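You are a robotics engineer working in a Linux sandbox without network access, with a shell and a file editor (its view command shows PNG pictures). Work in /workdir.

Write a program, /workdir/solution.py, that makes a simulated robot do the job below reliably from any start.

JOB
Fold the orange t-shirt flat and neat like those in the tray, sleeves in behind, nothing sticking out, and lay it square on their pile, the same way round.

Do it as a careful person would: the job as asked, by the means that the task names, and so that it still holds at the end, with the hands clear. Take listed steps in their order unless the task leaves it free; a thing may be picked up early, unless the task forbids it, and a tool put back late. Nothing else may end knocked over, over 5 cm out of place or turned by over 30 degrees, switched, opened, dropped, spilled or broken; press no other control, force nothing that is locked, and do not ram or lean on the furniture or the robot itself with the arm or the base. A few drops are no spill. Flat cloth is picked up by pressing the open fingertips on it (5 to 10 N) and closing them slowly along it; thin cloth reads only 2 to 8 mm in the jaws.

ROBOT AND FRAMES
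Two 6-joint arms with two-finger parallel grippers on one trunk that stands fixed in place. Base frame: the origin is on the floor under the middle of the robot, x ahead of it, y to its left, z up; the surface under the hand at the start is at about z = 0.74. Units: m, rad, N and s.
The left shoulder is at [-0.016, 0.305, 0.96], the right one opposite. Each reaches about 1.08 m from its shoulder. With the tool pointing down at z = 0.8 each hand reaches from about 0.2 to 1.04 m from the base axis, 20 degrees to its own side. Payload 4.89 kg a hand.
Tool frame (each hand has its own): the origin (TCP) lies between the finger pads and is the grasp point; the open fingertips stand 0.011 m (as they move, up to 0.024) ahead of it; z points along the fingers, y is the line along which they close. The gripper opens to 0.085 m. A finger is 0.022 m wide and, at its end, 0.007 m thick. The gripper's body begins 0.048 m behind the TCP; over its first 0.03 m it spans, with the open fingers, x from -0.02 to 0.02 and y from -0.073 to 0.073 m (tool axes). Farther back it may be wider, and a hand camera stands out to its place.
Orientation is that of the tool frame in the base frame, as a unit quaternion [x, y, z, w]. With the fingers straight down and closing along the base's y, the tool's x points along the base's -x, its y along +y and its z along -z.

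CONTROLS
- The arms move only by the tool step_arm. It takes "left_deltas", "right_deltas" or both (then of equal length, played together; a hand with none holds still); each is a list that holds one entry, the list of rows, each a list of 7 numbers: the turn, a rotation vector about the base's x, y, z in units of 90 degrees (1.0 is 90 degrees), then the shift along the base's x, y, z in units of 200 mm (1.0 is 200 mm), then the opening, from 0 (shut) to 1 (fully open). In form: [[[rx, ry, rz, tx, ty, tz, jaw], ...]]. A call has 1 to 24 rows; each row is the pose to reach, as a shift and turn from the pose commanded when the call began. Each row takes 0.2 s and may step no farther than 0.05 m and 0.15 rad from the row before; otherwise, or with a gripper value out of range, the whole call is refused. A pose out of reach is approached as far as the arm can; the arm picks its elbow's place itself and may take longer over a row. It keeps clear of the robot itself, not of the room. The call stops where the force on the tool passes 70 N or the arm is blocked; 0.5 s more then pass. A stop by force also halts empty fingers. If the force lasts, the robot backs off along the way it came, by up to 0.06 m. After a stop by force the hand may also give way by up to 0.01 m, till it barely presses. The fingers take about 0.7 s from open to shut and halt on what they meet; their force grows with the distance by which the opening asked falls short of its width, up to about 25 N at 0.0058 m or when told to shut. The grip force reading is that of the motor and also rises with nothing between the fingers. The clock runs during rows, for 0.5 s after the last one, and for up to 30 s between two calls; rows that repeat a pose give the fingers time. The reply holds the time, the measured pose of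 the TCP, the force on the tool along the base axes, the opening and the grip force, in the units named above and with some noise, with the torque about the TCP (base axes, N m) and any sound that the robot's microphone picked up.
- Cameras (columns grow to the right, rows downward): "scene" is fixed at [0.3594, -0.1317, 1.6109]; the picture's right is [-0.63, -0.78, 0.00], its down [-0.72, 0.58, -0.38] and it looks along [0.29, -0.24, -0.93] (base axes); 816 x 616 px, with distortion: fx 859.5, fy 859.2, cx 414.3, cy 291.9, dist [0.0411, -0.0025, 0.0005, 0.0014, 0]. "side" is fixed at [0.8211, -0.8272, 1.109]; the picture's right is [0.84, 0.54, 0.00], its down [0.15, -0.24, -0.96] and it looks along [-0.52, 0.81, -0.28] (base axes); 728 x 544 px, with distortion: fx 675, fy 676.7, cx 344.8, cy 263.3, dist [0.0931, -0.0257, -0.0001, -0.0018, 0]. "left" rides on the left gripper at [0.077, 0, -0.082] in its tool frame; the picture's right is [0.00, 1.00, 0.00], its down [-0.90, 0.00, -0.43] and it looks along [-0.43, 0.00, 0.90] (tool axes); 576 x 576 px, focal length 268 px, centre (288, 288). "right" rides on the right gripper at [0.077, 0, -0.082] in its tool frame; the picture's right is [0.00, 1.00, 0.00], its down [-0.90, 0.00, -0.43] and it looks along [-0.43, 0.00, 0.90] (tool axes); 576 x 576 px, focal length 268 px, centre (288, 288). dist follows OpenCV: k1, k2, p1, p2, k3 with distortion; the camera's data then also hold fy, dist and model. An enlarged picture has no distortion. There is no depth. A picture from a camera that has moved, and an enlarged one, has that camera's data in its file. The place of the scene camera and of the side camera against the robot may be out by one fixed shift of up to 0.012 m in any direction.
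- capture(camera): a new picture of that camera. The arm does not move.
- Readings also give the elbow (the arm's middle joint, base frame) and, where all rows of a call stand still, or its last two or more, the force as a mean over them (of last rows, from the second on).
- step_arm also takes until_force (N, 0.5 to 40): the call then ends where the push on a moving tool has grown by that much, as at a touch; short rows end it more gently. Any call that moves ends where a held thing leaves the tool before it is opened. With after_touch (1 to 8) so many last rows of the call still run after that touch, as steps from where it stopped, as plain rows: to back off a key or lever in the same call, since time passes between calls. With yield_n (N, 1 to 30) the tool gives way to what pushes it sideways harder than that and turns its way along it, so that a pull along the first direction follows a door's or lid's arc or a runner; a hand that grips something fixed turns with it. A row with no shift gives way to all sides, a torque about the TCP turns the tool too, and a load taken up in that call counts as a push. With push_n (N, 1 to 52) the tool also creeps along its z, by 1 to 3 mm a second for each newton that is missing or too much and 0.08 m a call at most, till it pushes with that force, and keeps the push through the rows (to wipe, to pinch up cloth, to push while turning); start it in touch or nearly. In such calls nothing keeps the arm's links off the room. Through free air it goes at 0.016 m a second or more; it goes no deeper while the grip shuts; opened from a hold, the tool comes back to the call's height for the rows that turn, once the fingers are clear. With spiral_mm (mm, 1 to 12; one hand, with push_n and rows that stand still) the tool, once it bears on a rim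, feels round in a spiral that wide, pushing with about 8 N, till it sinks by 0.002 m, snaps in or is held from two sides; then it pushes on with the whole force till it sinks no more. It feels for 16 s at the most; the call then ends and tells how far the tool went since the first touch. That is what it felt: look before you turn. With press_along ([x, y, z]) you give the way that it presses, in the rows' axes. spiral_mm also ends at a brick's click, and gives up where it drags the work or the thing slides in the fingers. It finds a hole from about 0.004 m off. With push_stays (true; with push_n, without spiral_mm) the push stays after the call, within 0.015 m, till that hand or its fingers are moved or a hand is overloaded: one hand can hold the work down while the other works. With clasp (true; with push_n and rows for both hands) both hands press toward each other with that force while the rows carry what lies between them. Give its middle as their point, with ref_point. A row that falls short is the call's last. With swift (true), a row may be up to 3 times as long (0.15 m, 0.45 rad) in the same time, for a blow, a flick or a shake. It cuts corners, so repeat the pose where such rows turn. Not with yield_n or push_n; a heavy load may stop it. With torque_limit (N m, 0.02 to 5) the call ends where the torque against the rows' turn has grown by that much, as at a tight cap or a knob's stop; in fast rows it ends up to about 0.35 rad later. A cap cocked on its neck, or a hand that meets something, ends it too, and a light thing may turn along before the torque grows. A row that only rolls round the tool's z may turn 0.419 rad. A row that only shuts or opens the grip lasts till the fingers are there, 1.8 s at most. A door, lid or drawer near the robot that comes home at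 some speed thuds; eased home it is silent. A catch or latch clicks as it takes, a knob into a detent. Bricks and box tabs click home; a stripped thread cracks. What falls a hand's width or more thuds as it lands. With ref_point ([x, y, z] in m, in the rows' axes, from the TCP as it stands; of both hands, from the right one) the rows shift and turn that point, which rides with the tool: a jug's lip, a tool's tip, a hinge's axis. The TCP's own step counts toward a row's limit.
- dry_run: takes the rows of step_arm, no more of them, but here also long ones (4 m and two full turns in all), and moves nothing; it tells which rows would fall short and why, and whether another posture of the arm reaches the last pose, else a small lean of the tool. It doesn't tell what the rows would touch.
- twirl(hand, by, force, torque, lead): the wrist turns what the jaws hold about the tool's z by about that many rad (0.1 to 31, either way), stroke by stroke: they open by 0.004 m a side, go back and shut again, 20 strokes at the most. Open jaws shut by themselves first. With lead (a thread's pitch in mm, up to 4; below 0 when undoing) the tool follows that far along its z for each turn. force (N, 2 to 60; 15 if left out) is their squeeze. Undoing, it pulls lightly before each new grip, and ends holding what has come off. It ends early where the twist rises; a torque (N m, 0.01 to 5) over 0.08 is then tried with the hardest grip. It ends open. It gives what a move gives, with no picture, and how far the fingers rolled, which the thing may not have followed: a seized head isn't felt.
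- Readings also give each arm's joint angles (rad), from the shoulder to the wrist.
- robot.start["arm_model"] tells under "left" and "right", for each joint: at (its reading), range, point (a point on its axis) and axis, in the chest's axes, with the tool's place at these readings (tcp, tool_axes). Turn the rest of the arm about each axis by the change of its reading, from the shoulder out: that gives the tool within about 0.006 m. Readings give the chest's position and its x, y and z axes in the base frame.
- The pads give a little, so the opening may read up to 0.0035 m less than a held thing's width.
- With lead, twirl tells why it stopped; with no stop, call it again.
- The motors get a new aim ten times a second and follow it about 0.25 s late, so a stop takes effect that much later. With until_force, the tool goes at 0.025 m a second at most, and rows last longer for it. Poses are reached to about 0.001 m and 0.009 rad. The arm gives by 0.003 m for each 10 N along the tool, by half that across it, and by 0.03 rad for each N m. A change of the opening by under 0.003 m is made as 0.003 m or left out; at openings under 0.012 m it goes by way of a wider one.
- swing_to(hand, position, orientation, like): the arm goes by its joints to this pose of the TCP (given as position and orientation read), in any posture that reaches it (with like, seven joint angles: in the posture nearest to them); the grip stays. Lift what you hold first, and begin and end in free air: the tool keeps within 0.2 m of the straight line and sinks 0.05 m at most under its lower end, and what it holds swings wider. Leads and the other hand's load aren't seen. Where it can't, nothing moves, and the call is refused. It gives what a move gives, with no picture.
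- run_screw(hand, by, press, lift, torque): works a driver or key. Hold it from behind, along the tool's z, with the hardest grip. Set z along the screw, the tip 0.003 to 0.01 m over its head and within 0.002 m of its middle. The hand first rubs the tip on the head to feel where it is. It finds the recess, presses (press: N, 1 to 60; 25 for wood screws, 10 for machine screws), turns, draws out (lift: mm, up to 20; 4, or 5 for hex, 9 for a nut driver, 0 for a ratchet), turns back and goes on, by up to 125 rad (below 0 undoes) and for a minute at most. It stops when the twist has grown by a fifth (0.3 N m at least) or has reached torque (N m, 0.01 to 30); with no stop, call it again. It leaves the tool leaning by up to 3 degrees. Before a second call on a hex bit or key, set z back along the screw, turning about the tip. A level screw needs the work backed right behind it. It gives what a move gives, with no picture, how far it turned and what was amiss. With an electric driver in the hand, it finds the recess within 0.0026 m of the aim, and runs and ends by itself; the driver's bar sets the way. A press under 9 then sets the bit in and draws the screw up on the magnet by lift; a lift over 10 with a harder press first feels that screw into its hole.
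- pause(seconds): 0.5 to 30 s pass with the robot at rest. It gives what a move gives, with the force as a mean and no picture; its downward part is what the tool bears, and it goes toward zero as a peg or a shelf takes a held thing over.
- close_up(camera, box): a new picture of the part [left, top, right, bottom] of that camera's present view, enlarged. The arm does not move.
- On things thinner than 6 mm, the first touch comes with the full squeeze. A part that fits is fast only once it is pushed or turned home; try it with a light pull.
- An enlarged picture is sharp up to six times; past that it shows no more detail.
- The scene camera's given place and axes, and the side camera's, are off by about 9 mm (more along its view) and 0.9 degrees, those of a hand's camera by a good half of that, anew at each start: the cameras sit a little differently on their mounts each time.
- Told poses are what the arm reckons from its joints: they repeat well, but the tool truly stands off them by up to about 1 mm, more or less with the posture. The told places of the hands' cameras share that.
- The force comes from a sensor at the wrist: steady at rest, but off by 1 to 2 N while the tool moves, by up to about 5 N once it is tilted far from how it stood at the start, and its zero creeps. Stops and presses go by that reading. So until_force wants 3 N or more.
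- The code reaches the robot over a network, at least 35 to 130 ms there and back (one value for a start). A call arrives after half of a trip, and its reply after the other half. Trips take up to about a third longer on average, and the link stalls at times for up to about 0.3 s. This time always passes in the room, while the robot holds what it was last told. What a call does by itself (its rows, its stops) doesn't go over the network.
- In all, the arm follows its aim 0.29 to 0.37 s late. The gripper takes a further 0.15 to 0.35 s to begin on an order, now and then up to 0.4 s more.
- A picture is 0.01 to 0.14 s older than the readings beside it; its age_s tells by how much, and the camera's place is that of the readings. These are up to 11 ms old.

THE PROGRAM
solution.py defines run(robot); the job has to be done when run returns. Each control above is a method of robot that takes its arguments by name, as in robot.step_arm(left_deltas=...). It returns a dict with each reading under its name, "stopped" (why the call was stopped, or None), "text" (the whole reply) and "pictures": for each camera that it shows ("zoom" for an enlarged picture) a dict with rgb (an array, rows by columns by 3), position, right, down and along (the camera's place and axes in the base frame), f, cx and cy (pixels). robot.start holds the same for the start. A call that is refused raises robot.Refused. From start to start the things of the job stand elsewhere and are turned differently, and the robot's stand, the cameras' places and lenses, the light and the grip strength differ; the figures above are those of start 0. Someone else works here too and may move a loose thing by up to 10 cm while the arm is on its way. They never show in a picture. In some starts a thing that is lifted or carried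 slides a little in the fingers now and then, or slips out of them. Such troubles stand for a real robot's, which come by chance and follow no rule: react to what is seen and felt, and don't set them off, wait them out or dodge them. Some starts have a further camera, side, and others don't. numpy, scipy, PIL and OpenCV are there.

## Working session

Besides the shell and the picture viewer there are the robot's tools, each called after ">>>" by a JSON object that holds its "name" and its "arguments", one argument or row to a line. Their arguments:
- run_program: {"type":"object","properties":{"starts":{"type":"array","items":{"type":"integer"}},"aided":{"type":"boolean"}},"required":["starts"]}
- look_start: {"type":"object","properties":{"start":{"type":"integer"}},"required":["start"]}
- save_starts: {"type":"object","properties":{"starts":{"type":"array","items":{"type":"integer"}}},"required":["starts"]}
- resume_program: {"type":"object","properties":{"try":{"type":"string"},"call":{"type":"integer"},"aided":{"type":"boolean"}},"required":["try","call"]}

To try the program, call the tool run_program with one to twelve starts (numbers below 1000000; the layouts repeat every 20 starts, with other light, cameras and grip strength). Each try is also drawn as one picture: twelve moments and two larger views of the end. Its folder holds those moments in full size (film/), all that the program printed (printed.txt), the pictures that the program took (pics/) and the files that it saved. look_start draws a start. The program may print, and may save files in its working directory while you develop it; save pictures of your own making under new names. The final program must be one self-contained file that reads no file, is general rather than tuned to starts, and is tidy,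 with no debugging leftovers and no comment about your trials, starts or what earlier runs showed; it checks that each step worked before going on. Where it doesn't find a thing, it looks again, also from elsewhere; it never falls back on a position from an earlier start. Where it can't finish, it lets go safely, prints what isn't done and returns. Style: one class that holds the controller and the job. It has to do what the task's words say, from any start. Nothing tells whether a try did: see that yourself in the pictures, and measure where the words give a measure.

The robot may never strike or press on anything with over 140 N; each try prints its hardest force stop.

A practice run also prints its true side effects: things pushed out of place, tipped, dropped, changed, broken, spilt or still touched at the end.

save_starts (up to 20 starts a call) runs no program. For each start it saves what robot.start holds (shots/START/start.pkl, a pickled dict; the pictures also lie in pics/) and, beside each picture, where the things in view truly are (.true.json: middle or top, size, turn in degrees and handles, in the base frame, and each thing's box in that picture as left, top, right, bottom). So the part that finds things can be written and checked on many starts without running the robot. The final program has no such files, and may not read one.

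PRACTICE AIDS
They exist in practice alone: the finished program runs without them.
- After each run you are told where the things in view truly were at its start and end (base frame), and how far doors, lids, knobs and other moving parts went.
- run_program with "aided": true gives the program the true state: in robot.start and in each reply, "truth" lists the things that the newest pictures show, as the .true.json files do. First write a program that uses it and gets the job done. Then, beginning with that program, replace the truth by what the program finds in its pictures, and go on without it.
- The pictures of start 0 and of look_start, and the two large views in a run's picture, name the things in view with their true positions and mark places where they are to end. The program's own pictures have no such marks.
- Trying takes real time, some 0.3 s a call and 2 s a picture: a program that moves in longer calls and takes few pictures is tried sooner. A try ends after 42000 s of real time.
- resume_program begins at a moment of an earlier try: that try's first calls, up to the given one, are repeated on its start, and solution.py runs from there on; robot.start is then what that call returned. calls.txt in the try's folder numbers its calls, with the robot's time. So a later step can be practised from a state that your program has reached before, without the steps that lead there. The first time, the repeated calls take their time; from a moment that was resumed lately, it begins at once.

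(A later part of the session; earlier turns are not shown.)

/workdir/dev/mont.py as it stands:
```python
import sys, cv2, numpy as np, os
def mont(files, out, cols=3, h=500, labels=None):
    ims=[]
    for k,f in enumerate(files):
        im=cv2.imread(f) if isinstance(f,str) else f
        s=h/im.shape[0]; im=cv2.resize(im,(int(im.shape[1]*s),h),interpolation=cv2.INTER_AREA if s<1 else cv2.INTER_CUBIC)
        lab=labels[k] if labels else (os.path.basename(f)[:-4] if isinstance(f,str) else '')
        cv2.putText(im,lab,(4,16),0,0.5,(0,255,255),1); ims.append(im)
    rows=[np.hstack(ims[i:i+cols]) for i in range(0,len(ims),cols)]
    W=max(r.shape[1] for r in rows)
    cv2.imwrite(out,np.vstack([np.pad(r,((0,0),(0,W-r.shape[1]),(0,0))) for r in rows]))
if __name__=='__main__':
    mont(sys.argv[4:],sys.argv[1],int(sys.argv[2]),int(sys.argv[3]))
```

```bash
cd /workdir; cat src/d_spread.py src/z_dev.py
```

```text
    # ------------------------------------------------------------------ spreading

    def plan_lay(self, half_span, footprint, drags, travel):
        """Where the hands end a lay and the way that they drag.

        footprint holds the cloth's points as (ahead of the hands' middle, to its left); drags are the ways to try.
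        """
        ends = np.stack(np.meshgrid(np.arange(0.2, 1.1, 0.015), np.arange(-0.8, 0.2, 0.015)), -1).reshape(-1, 2)
        best = (np.inf,)
        for drag in drags:
            cloth = ends[:, None] + placed(np.array([0, 0, drag]), footprint)
            crowding = 3 * np.maximum(0, 0.03 - sampled(self.room, cloth)) + np.maximum(0, 0.02 - sampled(self.edge, cloth))
            cost = crowding.max(1) + 3 * crowding.mean(1)
            across = heading(wrap(drag, np.pi) + np.pi / 2) * half_span
            for hand in HANDS:
                end = ends - INWARD[hand] * across
                for xy, h in ((end, 0.02), (end - travel * heading(drag), travel)):
                    cost += 20 * np.maximum(0, self.strain(hand, xy, h))
                cost += 5 * np.maximum(0, 0.06 - sampled(self.room, end))
            cost += 5 * np.maximum(0, self.strain("right", cloth, 0.0)).max(1)
            cost += 0.1 * length_of(cloth.mean(1) - self.shoulder["left"][:2]) + 0.01 * abs(wrap(drag, np.pi))
            for i in np.argsort(cost)[:60:6]:
                if cost[i] < best[0]:
                    gap = min(self.clearance({hand: dict(xy=middle - INWARD[hand] * across, h=h, lean=np.zeros(2), yaw=wrap(drag, np.pi))
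                                              for hand in HANDS})
                              for middle, h in ((ends[i], 0.02), (ends[i] - travel * heading(drag), travel - 0.03)))
                    best = min(best, (cost[i] + 20 * max(0.0, 0.03 - gap), ends[i], drag), key=lambda plan: plan[0])
        return best

    def lane(self):
        """The left and right end of a free stretch of table that both arms reach."""
        middles = np.stack(np.meshgrid(np.arange(0.3, 0.9, 0.02), np.arange(-0.6, 0.1, 0.02)), -1).reshape(-1, 2)
        ground = middles[:, None] + np.array(list(itertools.product((-0.1, 0.1), np.linspace(-0.3, 0.3, 7))))
        cost = np.maximum(0, 0.02 - np.minimum(sampled(self.edge, ground), sampled(self.room, ground))).mean(1)
        cost += np.maximum(0, self.strain("right", ground, 0.0)).mean(1) + 0.02 * length_of(middles - self.shoulder["left"][:2])
        middle = middles[cost.argmin()]
        return middle + (0, 0.3), middle - (0, 0.3)

    def two_grips(self, first, second):
        """The better way to share two grips (xy, closing, outward) between the hands, with its cost."""
        choices = []
        for pair in ((first, second), (second, first)):
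            spots = {hand: self.grip(hand, xy, closing, wrap(-INWARD[hand] * np.pi / 2 - outward))
                     for hand, (xy, closing, outward) in zip(HANDS, pair)}
            gap = min(self.clearance({hand: dict(spot, h=h) for hand, spot in spots.items()}) for h in (0.0, 0.14))
            cost = 20 * max(0.0, 0.03 - gap) + 2 * max(0.0, pair[1][0][1] - pair[0][0][1])
            for hand, spot in spots.items():
                cost += max(0.0, self.reach(hand, spot["xy"], 0.0)[1]) + 20 * max(0.0, self.strain(hand, spot["xy"], 0.0))
                cost += 20 * max(0.0, 0.01 - sampled(self.edge, spot["xy"])) + 20 * max(0.0, 0.04 - sampled(self.room, spot["xy"]))
            choices.append((cost, spots, {hand: grip[2] for hand, grip in zip(HANDS, pair)}))
        return min(choices, key=lambda choice: choice[0])

    def lay(self, outward, plan, drop, span=None, speed=0.3):
        """Hang the shirt from both hands, pull it taut, and draw it down onto the table.

        outward gives the way that each held part pointed when it was pinched.  Returns the two places let go.
        """
        _, end, drag = plan
        line, travel = wrap(drag, np.pi) + np.pi / 2, 1.12 * drop
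        half = (span or length_of(self.at["left"]["xy"] - self.at["right"]["xy"])) / 2
        start = end - travel * heading(drag)

        def both(middle, **rest):
            return {hand: dict(rest, xy=middle - INWARD[hand] * half * heading(line)) for hand in HANDS}

        lift = {}
        for hand, spot in both(start, h=drop + 0.03, lean=(0, 0)).items():
            turn = wrap(line + (np.pi if hand == "right" else 0) - outward[hand])
            pan = self.reach(hand, spot["xy"], 0)[0]
            lift[hand] = [dict(h=0.15, speed=0.35), dict(spot, yaw=np.clip(self.at[hand]["yaw"] + turn, pan - TWIST, pan + TWIST), speed=0.45)]
        self.move(lift)
        self.check_hold(HANDS)
        half = 0.31 if span is None else span / 2 + 0.02
        self.move({hand: [dict(spot, speed=0.08)] for hand, spot in both(start).items()}, until_force=3)
        self.check_hold(HANDS)
        half = length_of(self.at["left"]["xy"] - self.at["right"]["xy"]) / 2 - 0.003
        self.hanging(2 * half)
        low, last = both(end - 0.04 * heading(drag), h=0.035, speed=speed), both(end, speed=0.2)
        heights = {hand: 0.012 + 0.03 * max(0.0, self.reach(hand, last[hand]["xy"], 0.0)[1]) for hand in HANDS}
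        self.move({hand: [low[hand], dict(last[hand], h=heights[hand])] + off for hand, off in self.release(heights).items()})
        self.park()
        return [last[hand]["xy"] for hand in HANDS]

    def hanging(self, span):
        pass

    def by_tips(self, view):
        """Hang the shirt from a tip and let the other hand take the tip that trails, until it is held by two far ones."""
        points, ends = view["points"], self.lane()
        reachable = -5 * np.maximum(0, self.strain("right", points, 0.0))
        xy, way = self.tip(points, length_of(points - points.mean(0)) + reachable)
        holder, taker = "right", "left"
        self.pinch({holder: self.grip(holder, xy, way + np.pi / 2, wrap(-np.pi / 2 - way))})
        for turn in range(4):
            sense = -INWARD[holder]
            start = ends[0] if holder == "right" else ends[1] + (0, 0.15)
            while self.strain(holder, start, 0.6) > -0.05 and holder == "left":
                start = start + (0, 0.02)
            end = start + (0, sense * 0.55)
            pan = self.reach(holder, end, 0)[0]
            yaw = np.clip(self.at[holder]["yaw"] + wrap(sense * np.pi / 2 - way), pan - 2.4, pan + 2.4)
            self.move({holder: [dict(h=0.15, speed=0.4), dict(xy=start, h=0.6, yaw=yaw, speed=0.55), dict(rows=2),
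                                dict(xy=end, h=0.1, speed=0.36)]})
            self.check_hold([holder])
            view = self.flatten(self.photo(taker, start + (0.03, sense * 0.12), 0.36, self.reach(taker, start, 0)[0]))
            points = points_of(self.cloth_in(view))
            if len(points) < 200:
                raise RuntimeError("the trailing tip was not seen")
            xy, way = self.tip(points, length_of(points - end))
            if self.strain(taker, xy, 0.0) > -0.02:
                raise RuntimeError("the trailing tip is out of reach")
            self.pinch({taker: self.grip(taker, xy, way + np.pi / 2, wrap(-sense * np.pi / 2 - way))})
            if turn and length_of(xy - end) > 0.36 or turn == 3:
                break
            self.move(self.release({holder: 0.1}))
            if holder == "left":
                self.park()
            else:
                self.move({"right": [dict(xy=ends[1] - (0, 0.15), h=0.35, jaw=1, speed=0.7)]})
            holder, taker = taker, holder
        footprint = [(0, -0.27), (0, 0.27), (-0.15, -0.24), (-0.15, 0.24), (-0.3, -0.1), (-0.3, 0.1)]
        plan = self.plan_lay(0.27, footprint, np.pi + np.radians(np.arange(-30, 31, 10)), 0.36)
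        return self.lay({taker: way, holder: sense * np.pi / 2}, plan, 0.34)

    def by_corner(self, view, held):
        """Hold the shirt by the corner that trailed and by one of the two ends that it was laid by."""
        points = view["points"]
        line = np.append(np.mean(held, axis=0), bearing(held[0] - held[1]))
        corner, way = self.tip(points, abs(within(line, points)[:, 1]))
        choices = []
        for end in held:
            xy, outward = self.tip(points, points @ heading(bearing(end - points.mean(0))) - 0.3 * length_of(points - end))
            cost, spots, ways = self.two_grips((corner, way + np.pi / 2, way), (xy, outward + np.pi / 2, outward))
            choices.append((cost + 3 * length_of(xy - corner) + 10 * max(0.0, 0.16 - length_of(xy - corner)), cost, spots, ways))
        _, cost, spots, ways = min(choices, key=lambda choice: choice[0])
        if cost > 1.0:
            raise RuntimeError("the corners are out of reach")
        self.pinch(spots)
        footprint = list(itertools.product(np.linspace(0, -0.45, 4), (-0.2, 0, 0.2)))
        drags = np.radians([*range(-30, 31, 10), *range(150, 211, 10)])
        return self.lay(ways, self.plan_lay(0.2, footprint, drags, 0.52), 0.48)

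    def edge_grips(self, view, frame, edge):
        """The two grips at the hem's corners or at the shoulders."""
        local, grips = within(frame, view["points"]), []
        for side in (1, -1):
            outward = frame[2] + side * np.pi / 2
            if edge == "hem":
                score = side * local[:, 1] - local[:, 0] - 0.3 * length_of(local - (0, side * HALF_WIDTH))
                xy, way = self.tip(view["points"], score, 0.028)
                grips.append((xy, way + np.pi / 2, outward))
            else:
                strip = local[abs(local[:, 1] - side * 0.15) < 0.012]
                grips.append((placed(frame, (strip[:, 0].max(initial=0.3) - 0.018, side * 0.15)), outward, outward))
        return grips

    def by_edge(self, view, frame, face_up, edges):
        """Lay an open shirt out anew by its hem or its shoulders, face down if that can be done."""
        outline = np.vstack([mirrored(BODY + SLEEVE[1:3]), mirrored([(u, HALF_WIDTH) for u in (0.07, 0.14, 0.21)])])
        choices = []
        for rank, edge in enumerate(edges):
            cost, spots, ways = self.two_grips(*self.edge_grips(view, frame, edge))
            if cost > 1.0:
                continue
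            held_at, sense = (0.02, -1) if edge == "hem" else (0.415, 1)
            footprint = np.column_stack([sense * (outline[:, 0] - held_at), outline[:, 1]])
            drop = -footprint[:, 0].min()
            line = bearing(spots["left"]["xy"] - spots["right"]["xy"])
            leading = frame[2] + (np.pi if edge == "hem" else 0)
            same_face = 0.0 if np.sin(line - leading) > 0 else np.pi
            for flip in (False, True):
                drags = same_face + np.pi * flip + np.radians(np.arange(-40, 41, 10))
                plan = self.plan_lay(0.155, footprint, drags, 1.12 * drop)
                choices.append((cost + 0.6 * rank + 2 * plan[0] + 1.0 * (face_up != flip), edge, spots, ways, plan, drop))
        if not choices:
            return None
        _, edge, spots, ways, plan, drop = min(choices, key=lambda choice: choice[0])
        self.pinch(spots)
        span = length_of(spots["left"]["xy"] - spots["right"]["xy"])
        return edge, self.lay(ways, plan, drop, span - 0.01 if span > 0.27 else None, 0.24)

    def judge(self, view):
        """The frame of the shirt, how much of its body is spread, its smaller sleeve's share, and whether it is face up."""
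        frame = self.fit_shirt(view)
        body = drawn(placed(frame, mirrored(BODY)))
        spread = area(body & view["cloth"]) / area(body)
        beside = within(frame, points_of(view["cloth"] & ~morphed(body, cv2.MORPH_DILATE, 0.008)))
        sleeves = min(np.sum(side * beside[:, 1] > 0.15) for side in (1, -1)) * CELL ** 2 / cv2.contourArea(np.float32(SLEEVE))
        return frame, spread, sleeves, area(self.print_in(view, view["cloth"])) > 0.0005

    def spread(self):
        """Work on the shirt until it lies flat and face down; returns the last look and the shirt's frame."""
        last, held = None, None
        for _ in range(9):
            view = self.look(points_of(self.survey()).mean(0))
            frame, spread, sleeves, face_up = self.judge(view)
            if self.ready(view, frame, spread, sleeves, face_up, last):
                return view, self.true_up(frame, view["points"])
            done = None
            if spread > 0.7:
                done = self.by_edge(view, frame, face_up, ("shoulders", "hem") if spread > 0.88 and last != "shoulders" else ("hem", "shoulders"))
            if done:
                last, held = done
            elif last in ("tips", "corner"):
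                last, held = "corner" if last == "tips" else "second corner", self.by_corner(view, held)
            else:
                last, held = "tips", self.by_tips(view)
        raise RuntimeError("the shirt could not be spread")

    def ready(self, view, frame, spread, sleeves, face_up, last):
        return spread > 0.93 and sleeves > 0.4 and not face_up


import os, time, json, pickle, traceback
A0, B0, B1, D0 = ("A", 0.0, 0.6, 0.4), ("B", 0.0, 0.7, 0.5), ("B", 0.4, 0.7, 0.5), ("D", 0.0, 0.0, 0.55)
HA, HB = ("A", 0.0, 0.6, 0.45), ("B", 0.4, 0.7, 0.45)
VARIANTS = [dict(hem=h, half=f, stack=s) for h, f, s in [
    ((B0, A0), HA, ("A", 0, 0)), ((B1, D0), "two", ("A", 1, 0)), ((A0, B1), HB, ("B", 1, 0)), ((D0, B0), HB, ("A", 0, 1)),
    ((B1, A0), "two", ("A", 0, 0)), ((B0, D0), HA, ("B", 0, 0)), ((A0, B0), HB, ("A", 1, 0)), ((D0, B1), HA, ("A", 1, 1)),
    ((B1, B0), "two", ("B", 1, 0)), ((B0, B1), HB, ("A", 0, 0)), ((B1, A0), HA, ("A", 1, 0)), ((B0, D0), "two", ("B", 0, 1))]]

class Tap:
    def __init__(self, robot, dev): self.r, self.d, self.start, self.Refused = robot, dev, robot.start, robot.Refused
    def __getattr__(self, name):
        def call(**kw):
            d = self.d
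            try: r = getattr(self.r, name)(**kw)
            except self.r.Refused as e:
                d.log("REFUSED", name, e)
                if "press_along" not in kw: raise
                kw.pop("press_along"); r = getattr(self.r, name)(**kw)
            d.calls += 1
            if name in ("capture", "close_up"):
                d.truth = {t["name"]: t for t in r.get("truth", [])[::-1]}
                d.pic = d.npic = d.npic + 1
                k, p = next(iter(r["pictures"].items()))
                if d.save: cv2.imwrite("p%03d.jpg" % d.npic, p["rgb"][..., ::-1], [1, 93])
                t = d.truth.get("orange t-shirt")
                d.meta.append(dict(n=d.npic, call=d.calls, cam=k, stage=d.stage, truth=d.truth, mount=d.mount, table=d.table, **{a: b for a, b in p.items() if a != "rgb"}))
            else:
                dt = r["time"] - d.now; d.now = r["time"]
                n = len(next(v for k, v in kw.items() if "deltas" in k)[0]) if name == "step_arm" else 0
                d.log("  #%d %s rows %d dt %.1f %s" % (d.calls, ",".join(k[:7] for k in kw), n, dt, (r["stopped"] or "")[:90]),
                      *["| %s %s w%.4f F%s" % (h[0], np.round(r[h + "_position"], 3).tolist(), r[h + "_width"], np.round(r[h + "_wrist_force"], 1).tolist()) for h in HANDS if h + "_deltas" in kw])
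            return r
        return call

class Dev(ShirtFolder):
    save = True
    def __init__(self, robot):
        self.t0 = time.time(); self.now = 0; self.calls = self.npic = 0; self.meta = []; self.stage = "start"; self.truth = {}
        self.number = int(os.getcwd().split("start")[-1].split("_")[0])
        self.variant = VARIANTS[self.number % 12]; self.file = open("log.txt", "w"); self.lays = 0
        super().__init__(Tap(robot, self))
    def log(self, *a):
        print("[%6.1f %5.0f]" % (self.now, time.time() - self.t0), *a, file=self.file, flush=True)
    def tee(self):
        t = self.truth.get("orange t-shirt")
        return t and "corners %s neck %s open %s top %s" % (t["own_corners"], t["neck"], t["lies_open"], t["top_z"])
    def mark(self, tag):
        self.meta[-1]["tag"] = tag; self.log("PIC", self.npic, tag, self.tee())
        with open("meta.pkl", "wb") as f: pickle.dump(dict(meta=self.meta, tint=self.tint), f)
    def show(self, xy, tag):
        view = self.look(xy, 0.45); self.mark(tag); return view
    def extra(self):
        for cam in getattr(self, "cams", ("side",)):
            if cam in self.robot.start["pictures"]: self.robot.capture(camera=cam); self.mark("extra")
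    def hovering(self, spots):
        for hand in spots: self.snap(hand); self.meta[-1]["spot"] = spots[hand]; self.mark("hover")
    def hanging(self, span):
        self.log("span %.3f" % span)
        if "side" in self.robot.start["pictures"]: self.robot.capture(camera="side"); self.mark("hang")
    def judge(self, view):
        out = super().judge(view); self.mark("judge"); self.meta[-1]["judge"] = out
        self.log("JUDGE frame", np.round(out[0], 3), "spread %.3f sleeves %.2f up %d area %.4f" % (*out[1:], area(view["cloth"]))); return out
    def ready(self, view, frame, spread, sleeves, face_up, last):
        if time.time() - self.t0 > 4300 and (face_up or spread < 0.85): raise SystemError("out of time")
        if time.time() - self.t0 > 4300: return True
        self.lays += last in ("hem", "shoulders")
        return not face_up and (spread > 0.93 and sleeves > 0.4 or self.lays >= 3 and spread > 0.85)
    def calibrate(self):
        try: fit = super().calibrate()
        except RuntimeError as e: self.log("CALFAIL", e); return
        self.log("CAL", np.round(np.degrees(fit.x[:3]), 2), np.round(fit.x[3:] * 1000, 1), "n", len(fit.fun[:-6]) // 2, "res", np.round(fit.fun[:-6], 1).tolist(), "table %.4f" % self.table)
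    def find_pile(self):
        out = super().find_pile(); self.mark("pile"); t = self.truth.get("folded club shirt")
        self.log("PILE", np.round(out[0][:2], 3), "%.1f" % np.degrees(out[0][2]), np.round(out[1], 3), t and (t["centre"], t["yaw"])); return out
    def final(self, pile):
        self.photo("right", pile[:2] + (0.03, 0), 0.36); self.mark("final")
        self.photo("right", pile[:2], 0.22, -1.57); self.mark("final"); self.extra()
    def plan_lay(self, *a):
        out = super().plan_lay(*a); self.log("plan cost %.3f end %s drag %.0f" % (out[0], np.round(out[1], 3), np.degrees(out[2]))); return out
def _stage(name):
    def wrapped(self, *a, **k):
        self.stage = name; self.log("STAGE", name, *[x for x in a if isinstance(x, tuple)]); out = getattr(ShirtFolder, name)(self, *a, **k)
        if name == "by_edge": self.log("did", out and out[0])
        return out
    setattr(Dev, name, wrapped)
for _n in ("by_tips", "by_corner", "by_edge", "fold", "stack", "carry_over"): _stage(_n)

def run(robot):
    d = Dev(robot)
    try: d.run()
    except Exception as e:
        d.log(traceback.format_exc()); print("CRASH", repr(e)[:150])
    with open("meta.pkl", "wb") as f: pickle.dump(dict(meta=d.meta, tint=d.tint), f)
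```

```bash
cd /workdir; cat src/x_base.py src/x_exp.py dev/x017.py; tail -60 src/e_fold.py
```

```text
def restore(robot, run="009_start8", cls=None):
    """A Dev for a resumed try, with the calibration and maps of an earlier run."""
    k = int(run.split("start")[-1]) % 20
    first = pickle.load(open("/workdir/shots/%d/start.pkl" % k, "rb"))
    for key in ("arm_model", "chest position"): robot.start.setdefault(key, first[key])
    robot.start["pictures"] = first["pictures"]
    d = (cls or Dev)(robot)
    pk = pickle.load(open("/workdir/runs/%s/meta.pkl" % run, "rb")); meta = {m["n"]: m for m in pk["meta"]}
    d.tint, d.mount, d.table, d.pile_top = pk["tint"], pk["meta"][-1]["mount"], pk["meta"][-1]["table"], 0.045
    d.middle = (np.array(first["left_position"]) + first["right_position"])[:2] / 2 + (0.15, -0.1)
    it = iter([20, 21, 22, 23]); keep = d.photo
    def old(*a, **k):
        n = next(it); return dict(meta[n], hand="right", rgb=cv2.imread("/workdir/runs/%s/p%03d.jpg" % (run, n))[..., ::-1].copy())
    d.photo = old; d.survey(); d.photo = keep
    d.now = robot.start["time"]
    for hand in HANDS:
        position, turn = d.sent[hand]; tip = position + turn.apply([0, 0, FINGERTIP]); x = turn.apply([1, 0, 0])
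        d.at[hand].update(xy=tip[:2], h=tip[2] - d.table, yaw=bearing(-x[:2]), jaw=float(np.clip(robot.start[hand + "_width"] / 0.085, 0, 1)) * (robot.start[hand + "_width"] > 0.02))
    return d

def run(robot):
    d = restore(robot, BASE)
    try: experiment(d)
    except Exception as e:
        d.log(traceback.format_exc()); print("CRASH", repr(e)[:150])
    with open("meta.pkl", "wb") as f: pickle.dump(dict(meta=d.meta, tint=d.tint), f)

def turn_over(d, xy, target, jaw=0.4, lean=0.5, pre=0.0, closing=None, land=0.012, rise=0.36, camera_out=False):
    way, distance = bearing(target - xy), length_of(target - xy); ahead = heading(way)
    pan = d.reach("right", xy, 0)[0]
    yaw = way + (0 if camera_out else np.pi) if closing is None else d.grip("right", xy, closing)["yaw"]
    if abs(wrap(yaw - pan)) > TWIST: yaw += np.pi
    d.pinch({"right": dict(xy=xy, h=0.0, yaw=pan + wrap(yaw - pan), jaw=jaw, lean=-pre * ahead)})
    path = []
    for share, up in ((0.12, 0.6), (0.5, 1.0), (0.85, 0.6), (1, 0)):
        path.append(dict(xy=xy + share * (target - xy), h=max(land + 0.008 * lean, up * rise * distance + 0.006), speed=0.2, lean=(share * (lean + pre) - pre) * ahead))
    low = path[-1]["h"]
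    path += [dict(xy=target + 0.002 * ahead, jaw=0.35, rows=3, speed=0.2), dict(xy=target + 0.004 * ahead, rows=2, speed=0.2),
             dict(xy=target + 0.03 * ahead, h=low + 0.04, speed=0.15), dict(h=0.14, speed=0.24)]
    d.move({"right": path})

def spot_for(d, hand, xy, closing, jaw=0.42, prefer=None, turn=0.0):
    """pinch closing along an angle; camera toward 'prefer' if the wrist allows"""
    pan = d.reach(hand, xy, 0)[0]
    yaws = [pan + wrap(closing + s * np.pi / 2 - pan) for s in (1, -1)]
    ok = [y for y in yaws if abs(y - pan) < TWIST and abs(y + turn - pan) < TWIST] or yaws
    yaw = max(ok, key=lambda y: np.cos(y + np.pi - prefer)) if prefer is not None else min(ok, key=lambda y: abs(y - pan))
    return dict(xy=np.asarray(xy, float), h=0.0, yaw=yaw, jaw=jaw, lean=np.zeros(2))

def off(d, hands, ends, ahead, low, jaw=0.35):
    return {hand: [dict(xy=ends[hand] + 0.002 * ahead, jaw=jaw, rows=3, speed=0.2), dict(xy=ends[hand] + 0.004 * ahead, rows=2, speed=0.2),
                   dict(xy=ends[hand] + 0.03 * ahead, h=low + 0.04, speed=0.15), dict(h=0.14, speed=0.24)] for hand in hands}

def fold_over(d, spots, targets, lean=0.5, land=0.012, rise=0.36, speed=0.2):
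    """carry pinched spots in an arc to their targets"""
    ahead = sum(targets[h] - spots[h]["xy"] for h in spots); ahead = ahead / length_of(ahead)
    if len(spots) == 2:
        d.log("gaps %.3f %.3f" % (d.clearance(spots), d.clearance({h: dict(spots[h], xy=targets[h], lean=spots[h]['lean'] + lean * ahead) for h in spots})))
    d.pinch(spots)
    low, paths = land + 0.008 * lean, {}
    for hand, spot in spots.items():
        xy, target = spot["xy"], targets[hand]; distance = length_of(target - xy)
        paths[hand] = [dict(xy=xy + share * (target - xy), h=max(low, up * rise * distance + 0.006), speed=speed, lean=spot['lean'] + share * lean * ahead)
                       for share, up in ((0.12, 0.6), (0.5, 1.0), (0.85, 0.6), (1, 0))]
    d.move({h: p[:2] for h, p in paths.items()}); d.extra()
    rest = off(d, spots, targets, ahead, low)
    d.move({h: p[2:] + rest[h] for h, p in paths.items()})
    if "left" in spots: d.park()

def hang_lay(d, ends, drag, drop, turn, lean=0.5, speed=0.24, land=0.012):
    ahead = heading(drag); travel = 1.12 * drop
    d.move({h: [dict(h=0.1, speed=0.3), dict(xy=ends[h] - travel * ahead, h=drop + 0.03, yaw=d.at[h]["yaw"] + turn, speed=0.4), dict(rows=3)] for h in ends})
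    d.check_hold(ends); d.extra()
    low = land + 0.008 * lean; rest = off(d, ends, ends, ahead, low)
    d.move({h: [dict(xy=ends[h] - 0.04 * ahead, h=0.035, speed=speed, lean=0.7 * lean * ahead), dict(xy=ends[h], h=low, speed=0.15, lean=lean * ahead)] + rest[h] for h in ends})
    if "left" in ends: d.park()

def expect(frame, polygon): pass

PILE8 = np.array([0.507, -0.724, np.radians(-3)])
def packet_frame(d, xy, toward):
    view = d.flatten(d.photo("right", xy, 0.35), 0.012); cloth = d.cloth_in(view); d.mark("fold")
    frame, size = d.box(cloth, toward); d.meta[-1].update(frame=frame, box=(-0.2, 0.2, -0.2, 0.2), level=0.012)
    d.log("packet", np.round(frame, 3), np.round(size, 3)); return frame, size
def on_pile(d, pile):
    d.photo("right", pile[:2], 0.3); d.mark("fold"); d.meta[-1].update(frame=pile, box=(-0.2, 0.2, -0.2, 0.2), level=0.055)
    d.photo("right", pile[:2], 0.16, -1.57); d.mark("fold"); d.extra()

def deep_pinch(d, spots, h=0.008, force=9, wait=5, slide=None):
    d.move({hand: [dict(h=max(d.at[hand]["h"], 0.14)), dict(spot, h=0.14)] for hand, spot in spots.items()})
    d.hovering(spots)
    d.move({hand: [dict(h=0.05, speed=0.24), dict(h=h + d.low_edge(hand, spot) - 0.003, speed=0.1)] for hand, spot in spots.items()})
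    shares = [0] * wait + [0.15, 0.3, 0.45, 0.6, 0.8, 1, 1]
    for _ in range(3):
        rows = {hand: [(d.sent[hand][0] + np.append((0 if slide is None else slide[hand] * share) + 0.0012 * (i % 2) * heading(spot["yaw"]), 0), d.sent[hand][1], spot["jaw"] * (1 - share) if len(shares) > 2 else 0.0)
                       for i, share in enumerate(shares)] for hand, spot in spots.items()}
        if not d.play(rows, push_n=force, press_along=[0, 0, -1]): break
        shares = [0, 0]
    d.check_hold(spots)
def left_view(d, xy):
    if d.at["left"]["h"] != 0.3: d.move({"left": [dict(xy=(0.55, -0.2), h=0.3, yaw=-1.3, lean=(0, 0.5), speed=0.7)]})
    d.snap("left"); d.mark("extra")

def find_tray(d, xy):
    view = d.flatten(d.photo("right", xy, 0.42), 0.012); d.mark("tray")
    mask = hull(largest(morphed((view["warm"] > 0.1) & (view["yellow"] > 0.17) & (d.edge > -0.01) & drawn(xy + 0.25 * heading(np.arange(0, 6.2, 0.3))), cv2.MORPH_OPEN, 0.006) & ~(d.orange(view) & ~drawn(xy + 0.17 * heading(np.arange(0, 6.2, 0.3))))))
    frame, size = d.box(mask, 0.0); d.log("tray", np.round(frame, 3), np.round(size, 3), d.truth.get("shirt tray", {}).get("centre"), d.truth.get("shirt tray", {}).get("yaw")); return frame, size
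def push_tray(d, frame, size, goal, side):
    out = side * (size[1] / 2 + 0.011); away = frame[2] + side * np.pi / 2
    spot = dict(spot_for(d, "right", placed(frame, (0, out + side * 0.025)), frame[2], 1.0, prefer=away), h=0.12)
    d.move({"right": [dict(h=max(d.at["right"]["h"], 0.14)), spot, dict(h=0.02, speed=0.24), dict(h=-0.009, speed=0.08)]})
    d.move({"right": [dict(xy=placed(frame, (0, out - side * 0.01)), speed=0.06), dict(xy=placed(goal, (0, out)), yaw=spot["yaw"] + goal[2] - frame[2], speed=0.12)]})
    d.move({"right": [dict(xy=placed(goal, (0, out + side * 0.015)), speed=0.1), dict(h=0.14, speed=0.24)]})
def scoop(d, spots, inward, lean=0.6, jaw=0.6, deep=0.018):
    """spots: xy on the edge"""
    def way(hand, share, rise=0.0):
        w = 0.085 * jaw * (1 - share) + 0.008 * share
        low = -0.006 + share * (deep + 0.002)
        return dict(spots[hand], xy=spots[hand]["xy"] + (low + w / 2 * np.cos(lean)) * inward, jaw=jaw * (1 - share), lean=spots[hand]["lean"] - lean * inward,
                    h=rise + (w / 2 + 0.007) * np.sin(lean) + 0.0015 - np.interp(w, (0.025, 0.043, 0.059, 0.085), (0, 0.0016, 0.005, 0.013)) * np.cos(lean))
    d.move({h: [dict(h=max(d.at[h]["h"], 0.14)), way(h, 0, 0.12)] for h in spots}); d.hovering(spots)
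    d.move({h: [dict(way(h, 0, 0.03), speed=0.24), dict(way(h, 0), speed=0.08)] for h in spots}); d.extra()
    d.move({h: [dict(way(h, 1), rows=8, speed=0.1), dict(rows=3, speed=0.1)] for h in spots}); d.extra()
    d.check_hold(spots)

BASE = "009_start8"
def experiment(d):
    home, size = find_tray(d, np.array([0.5, -0.73]))
    push_tray(d, home, size, home + (0.06, 0.33, 0), -1); expect_tray((0.06,0.33,0))
    tray, size = find_tray(d, home[:2] + (0.06, 0.33))
    d.tray = drawn(placed(tray, np.array([(1, 1), (1, -1), (-1, -1), (-1, 1)]) * (size / 2 + 0.008)))
    pile, psize = d.find_pile(); top = 0.046
    frame, packet = packet_frame(d, np.array([0.49, -0.06]), np.radians(-83))
    turn = wrap(pile[2] - frame[2]); A = heading(frame[2]); vs = dict(left=0.068, right=-0.068)
    spots = {x: dict(spot_for(d, x, placed(frame, (-packet[0] / 2, vs[x])), frame[2], prefer=frame[2] - INWARD[x] * np.pi / 2, turn=turn), lean=-0.15 * INWARD[x] * heading(frame[2] + np.pi / 2)) for x in HANDS}
    scoop(d, spots, A)
    def at(f, u, h, fwd=0.0, **k):
        return {x: dict(k, xy=placed(f, (u, vs[x] - 0.002 * INWARD[x])), h=h, yaw=spots[x]["yaw"] + wrap(f[2] - frame[2]),
                        lean=-0.1 * INWARD[x] * heading(f[2] + np.pi / 2) - fwd * heading(f[2])) for x in HANDS}
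    def go(*w): d.move({x: [y[x] for y in w] for x in HANDS})
    go(at(frame, -0.08, 0.05, 0.4, speed=0.15), at(frame, 0.05, 0.2, speed=0.2), at(frame, 0.06, 0.26 + top, speed=0.2), at(pile, 0.12, 0.26 + top, speed=0.22)); d.extra()
    u = -packet[0] / 2 + 0.02
    ends = {x: w["xy"] for x, w in at(pile, u, 0).items()}; P = heading(pile[2])
    go(at(pile, 0.12, 0.225 + top, speed=0.2), at(pile, u + 0.04, 0.045 + top, 0.4, speed=0.2), at(pile, u, 0.018 + top, 0.45, speed=0.12)); d.extra()
    d.move({x: [dict(xy=ends[x] - 0.002 * P, jaw=0.4, h=0.024 + top, rows=3, speed=0.2), dict(xy=ends[x] - 0.004 * P, rows=2, speed=0.2),
                dict(xy=ends[x] - 0.04 * P, h=top + 0.06, speed=0.15), dict(h=0.18, speed=0.24)] for x in HANDS}); d.park()
    on_pile(d, pile)
    push_tray(d, tray, size, home, 1); expect_tray((-0.06,-0.33,0))
    find_tray(d, home[:2]); on_pile(d, pile + home - tray)
def expect_tray(dy): pass

BASE = "009_start8"
def experiment(d):
    view = d.look(np.array([0.6, -0.3])); frame = d.true_up(d.judge(view)[0], view["points"])
    local = within(frame, view["points"]); H = 0.102
    band = local[abs(local[:, 1] - H) < 0.008, 0]; us = dict(left=band.min() + 0.016, right=band.max() - 0.018)
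    axis = np.radians(-82); turn = wrap(axis - frame[2])
    spots = {h: spot_for(d, h, placed(frame, (us[h], H)), frame[2] + np.pi / 2, turn=turn) for h in HANDS}
    d.pinch(spots)
    new = np.array([0.47, 0.06, axis]); D = heading(axis + np.pi / 2)
    def at(v, h, **k): return {x: dict(k, xy=placed(new, (us[x] + 0.003 * INWARD[x], v)), h=h) for x in HANDS}
    def go(*w): d.move({x: [y[x] for y in w] for x in HANDS})
    first = at(-H + 0.2, 0.39, speed=0.4)
    for x in HANDS: first[x]["yaw"] = spots[x]["yaw"] + turn
    d.move({x: [dict(h=0.1, speed=0.3), first[x], dict(rows=3)] for x in HANDS})
    go(at(-H - 0.005, 0.195, speed=0.2)); d.extra()
    go(at(-H + 0.03, 0.16, speed=0.15), at(0, 0.095, speed=0.15, lean=0.2 * D)); d.extra()
    ends = {x: w["xy"] for x, w in at(H - 0.018, 0).items()}; rest = off(d, HANDS, ends, D, 0.018)
    a, b = at(H - 0.045, 0.04, speed=0.15, lean=0.4 * D), at(H - 0.018, 0.018, speed=0.12, lean=0.5 * D)
    d.move({x: [a[x], b[x]] + rest[x] for x in HANDS}); d.park()
    expect(new, [(0,-H),(0,H),(.46,H),(.46,-H)])
    view = d.show(placed(new, (0.24, 0.0)), "fold"); d.meta[-1]["frame"] = new; d.extra()
    local = within(new, view["points"]); mid = (local[:, 0].min() + local[:, 0].max()) / 2 - 0.003
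    band = local[abs(local[:, 0] - mid) < 0.02, 1]; d.log("mid", mid, band.min(), band.max())
    vs = dict(left=band.max() - 0.03, right=band.min() + 0.03); A = heading(axis)
    spots = {x: dict(spot_for(d, x, placed(new, (mid, vs[x])), axis, jaw=0.55, prefer=axis - INWARD[x] * np.pi / 2), lean=-0.15 * INWARD[x] * D) for x in HANDS}
    deep_pinch(d, spots, h=0.005, force=8)
    def at(u, h, f=0.0, **k): return {x: dict(k, xy=placed(new, (u, vs[x] - 0.002 * INWARD[x])), h=h, lean=spots[x]["lean"] - f * A) for x in HANDS}
    go(at(mid + 0.02, 0.04, speed=0.15), at(mid + 0.16, 0.2, speed=0.2), at(mid + 0.16, 0.26, speed=0.2), at(mid + 0.05, 0.26, speed=0.2)); d.extra()
    ends = {x: w["xy"] for x, w in at(0.03, 0).items()}; rest = off(d, HANDS, ends, -A, 0.022, 0.45)
    a, b = at(0.07, 0.045, 0.4, speed=0.2), at(0.03, 0.022, 0.6, speed=0.12)
    d.move({x: [a[x], b[x]] + rest[x] for x in HANDS}); d.park()
    expect(new, [(0,-H),(0,H),(.24,H),(.24,-H)])
    packet_frame(d, placed(new, (0.12, 0)), axis); d.extra()
        local = within(frame, view["points"])
        front = local[abs(local[:, 1]) < 0.012, 0].max()
        turn = wrap(pile[2] - frame[2])
        jaw = 0.55
        u = front - (0.032 if kind == "A" else 0.02)
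        xy = placed(frame, (u, 0))
        spot = self.grip("right", xy, frame[2] + (0 if kind == "A" else np.pi / 2), turn)
        slide = -0.0425 * jaw * heading(frame[2]) * (kind == "A")
        spot.update(h=0.006, jaw=jaw)
        self.pinch({"right": spot}, slide)
        u -= length_of(slide)
        drop = u + packet[0] / 2
        top = self.pile_top
        self.move({"right": [dict(xy=placed(frame, (u - 0.3 * drop, 0)), h=0.6 * drop, speed=0.2),
                             dict(xy=placed(frame, (u - 0.8 * drop, 0)), h=drop + top + 0.04, speed=0.2),
                             dict(xy=placed(pile, (u - drop - 0.025, 0)), yaw=spot["yaw"] + turn, speed=0.24), dict(rows=3, speed=0.24)]})
        self.check_hold(["right"])
        self.snap("right"); self.extra()
        target = placed(pile, (u, 0))
        self.move({"right": [dict(xy=placed(pile, (u - drop - 0.015, 0)), h=drop + top + 0.015, speed=0.2),
                             dict(xy=placed(pile, (u - 0.03, 0)), h=top + 0.04, speed=0.16), dict(xy=target, h=top + 0.016, speed=0.1)]})
        self.snap("right"); self.extra()
        back = length_of(slide) * heading(pile[2])
        if unpinch:
            position, rot = self.sent["right"]
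            rows = [(position + np.append(back * s + 0.0012 * (i % 2) * heading(pile[2] + 1.57), 0), rot, jaw * s)
                    for i, s in enumerate([0] * 5 + [0.2, 0.4, 0.6, 0.8, 1, 1, 1])]
            self.play({"right": rows}, push_n=3)
            self.move({"right": [dict(h=top + 0.12, speed=0.15)]})
        else:
            self.move({"right": [dict(xy=target + back + 0.002, jaw=jaw, rows=4, speed=0.2), dict(h=top + 0.02, rows=2, speed=0.2), dict(h=top + 0.12, speed=0.15)]})

    def run(self):
        self.park()
        self.survey()
        spot = points_of((self.edge > 0.08) & (self.room > 0.06))
        shirt = points_of(self.survey()).mean(0)
        self.feel_table(spot[np.argmin(abs(length_of(spot - shirt) - 0.24) + np.maximum(0, self.strain("right", spot, 0) + 0.1) + 0.1 * spot[:, 0])])
        self.calibrate()
        pile, size = self.find_pile()
        for _ in range(4):
            try:
                view, frame = self.spread()
                break
            except RuntimeError as trouble:
                self.log("TROUBLE", trouble)
                self.let_go()
        else:
            return
        view = self.fold(view, frame, size)
        self.stack(view, frame[2] + np.pi)
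        self.final(pile)

    def let_go(self):
        holding = [hand for hand in HANDS if self.at[hand]["jaw"] < 0.1]
        if holding:
            self.move({hand: [dict(h=min(self.at[hand]["h"], 0.12), speed=0.3)] for hand in holding})
            self.move(self.release({hand: self.at[hand]["h"] for hand in holding}))
        self.park()
```

```bash
cd /workdir
ls runs | tail -8; cat dev/tags.py dev/fr.py dev/off.py; python3 dev/tags.py view/a.png 3 450 extra,fold 017_start8; python3 dev/tags.py view/b.png 3 450 extra,fold 018_start8
```

```text
011_start119
012_start8
013_start8
014_start8
015_start8
016_start8
017_start8
018_start8
"""tags.py out cols h tag[,tag] run [run..]  : montage of tagged pictures (raw, cropped for hand cameras); run may be run:lo:hi"""
import sys, pickle, cv2, numpy as np
sys.path.insert(0,'/workdir/dev')
from mont import mont
out, cols, h, tags = sys.argv[1], int(sys.argv[2]), int(sys.argv[3]), sys.argv[4].split(',')
ims, labs = [], []
for r in sys.argv[5:]:
    p = r.split(':'); lo = int(p[1]) if len(p) > 1 else 0; hi = int(p[2]) if len(p) > 2 else 9999
    d = '/workdir/runs/' + p[0]
    for m in pickle.load(open(d + '/meta.pkl', 'rb'))['meta']:
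        if (m.get('tag') in tags or tags == ['all']) and lo <= m['n'] <= hi:
            im = cv2.imread('%s/p%03d.jpg' % (d, m['n']))
            if m['cam'] in ('left', 'right') and m.get('tag') != 'hover': im = im[0:440, 40:536]
            ims.append(im); labs.append('%s #%d %s %s' % (p[0].split('start')[-1], m['n'], m.get('tag', ''), m['cam'][0]))
mont(ims, out, cols, h, labs)
"""python3 dev/fr.py out run:n[,n..] ... : pictures warped into their logged frame (or the map, centred on the cloth)"""
import sys; from off import *
ims=[]
for a in sys.argv[2:]:
    run,ns=a.split(':'); f=folder(run)
    for n in map(int,ns.split(',')):
        p=f.pic(n); fr=p.get('frame'); fr=p['judge'][0] if fr is None else fr
        im,to=in_frame(f,p,np.array(fr),res=0.0008,box=p.get('box',(-0.06,0.52,-0.2,0.28)),h=p.get('level',0.006))
        for u in np.arange(-0.2,0.6,0.1):
            for v in np.arange(-0.3,0.31,0.1): cv2.drawMarker(im,tuple(int(x) for x in to((u,v))),(255,0,0),cv2.MARKER_CROSS,8,1)
        cv2.putText(im,'%s #%d'%(run[:3],n),(5,20),0,0.6,(0,255,255),2); ims.append(im)
H=max(i.shape[0] for i in ims); cv2.imwrite(sys.argv[1],np.hstack([np.pad(i,((0,H-i.shape[0]),(0,0),(0,0))) for i in ims]))
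"""offline access to a run's pictures through the solution's vision code"""
import sys, pickle, cv2, numpy as np, importlib.util
sys.path.insert(0,'/workdir/dev')
from mont import mont
def load_solution(path='/workdir/solution.py'):
    spec = importlib.util.spec_from_file_location('sol', path); m = importlib.util.module_from_spec(spec); spec.loader.exec_module(m); return m
S = load_solution()
class R: pass
def folder(run):
    d = '/workdir/runs/' + run
    pk = pickle.load(open(d + '/meta.pkl', 'rb'))
    k = int(run.split('start')[-1].split('_')[0]) % 20
    r = R(); r.start = pickle.load(open('/workdir/shots/%d/start.pkl' % k, 'rb'))
    f = S.ShirtFolder(r); f.meta = {m['n']: m for m in pk['meta']}; f.dir = d; f.tint = pk['tint']
    last = pk['meta'][-1]; f.mount, f.table = last['mount'], last['table']
    def pic(n):
        m = dict(f.meta[n]); m['rgb'] = cv2.imread('%s/p%03d.jpg' % (d, n))[..., ::-1].copy(); m['hand'] = m['cam']; return m
    f.pic = pic
    return f
def feed(f, numbers):
    it = iter(numbers); f.photo = lambda *a, **k: f.pic(next(it))
def rgb_map(f, pic, h=0.003, cell=None):
    eye, axes = f.camera(pic, f.mount * (pic['hand'] == 'right'))
    lens = [[pic['f'], 0, pic['cx'] - 0.5], [0, pic['f'], pic['cy'] - 0.5], [0, 0, 1]]
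    warp = lens @ axes.T @ [[0, -S.CELL, S.FAR - eye[0]], [-S.CELL, 0, S.LEFT - eye[1]], [0, 0, f.table + h - eye[2]]]
    return cv2.warpPerspective(pic['rgb'][..., ::-1].copy(), warp, S.MAP_SIZE, flags=cv2.INTER_CUBIC | cv2.WARP_INVERSE_MAP)
def outline(im, mask, colour):
    cs, _ = cv2.findContours(mask.astype(np.uint8), cv2.RETR_LIST, cv2.CHAIN_APPROX_NONE); cv2.drawContours(im, cs, -1, colour, 1)
def in_frame(f, pic, frame, res=0.001, box=(-0.06, 0.54, -0.33, 0.33), h=0.003):
    """picture warped into a shirt frame: collar up"""
    eye, axes = f.camera(pic, f.mount * (pic['hand'] == 'right'))
    U, V = np.meshgrid(np.arange(box[1], box[0], -res), np.arange(box[3], box[2], -res), indexing='ij')
    P = np.dstack([S.placed(frame, np.dstack([U, V])), np.full_like(U, f.table + h)])
    d = (P - eye) @ axes
    uv = (d[..., :2] / d[..., 2:] * pic['f'] + [pic['cx'] - 0.5, pic['cy'] - 0.5]).astype(np.float32)
    im = cv2.remap(pic['rgb'][..., ::-1].copy(), uv[..., 0], uv[..., 1], cv2.INTER_CUBIC)
    to = lambda p: np.round(np.stack([(box[3] - np.asarray(p)[..., 1]) / res, (box[1] - np.asarray(p)[..., 0]) / res], -1)).astype(np.int32)
    return im, to
def maps(k):
    m=pickle.load(open('/workdir/dev/maps.pkl','rb'))[k]
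    return {n:np.unpackbits(v)[:S.MAP_SIZE[0]*S.MAP_SIZE[1]].reshape(S.MAP_SIZE[::-1])>0 for n,v in m.items()}
```

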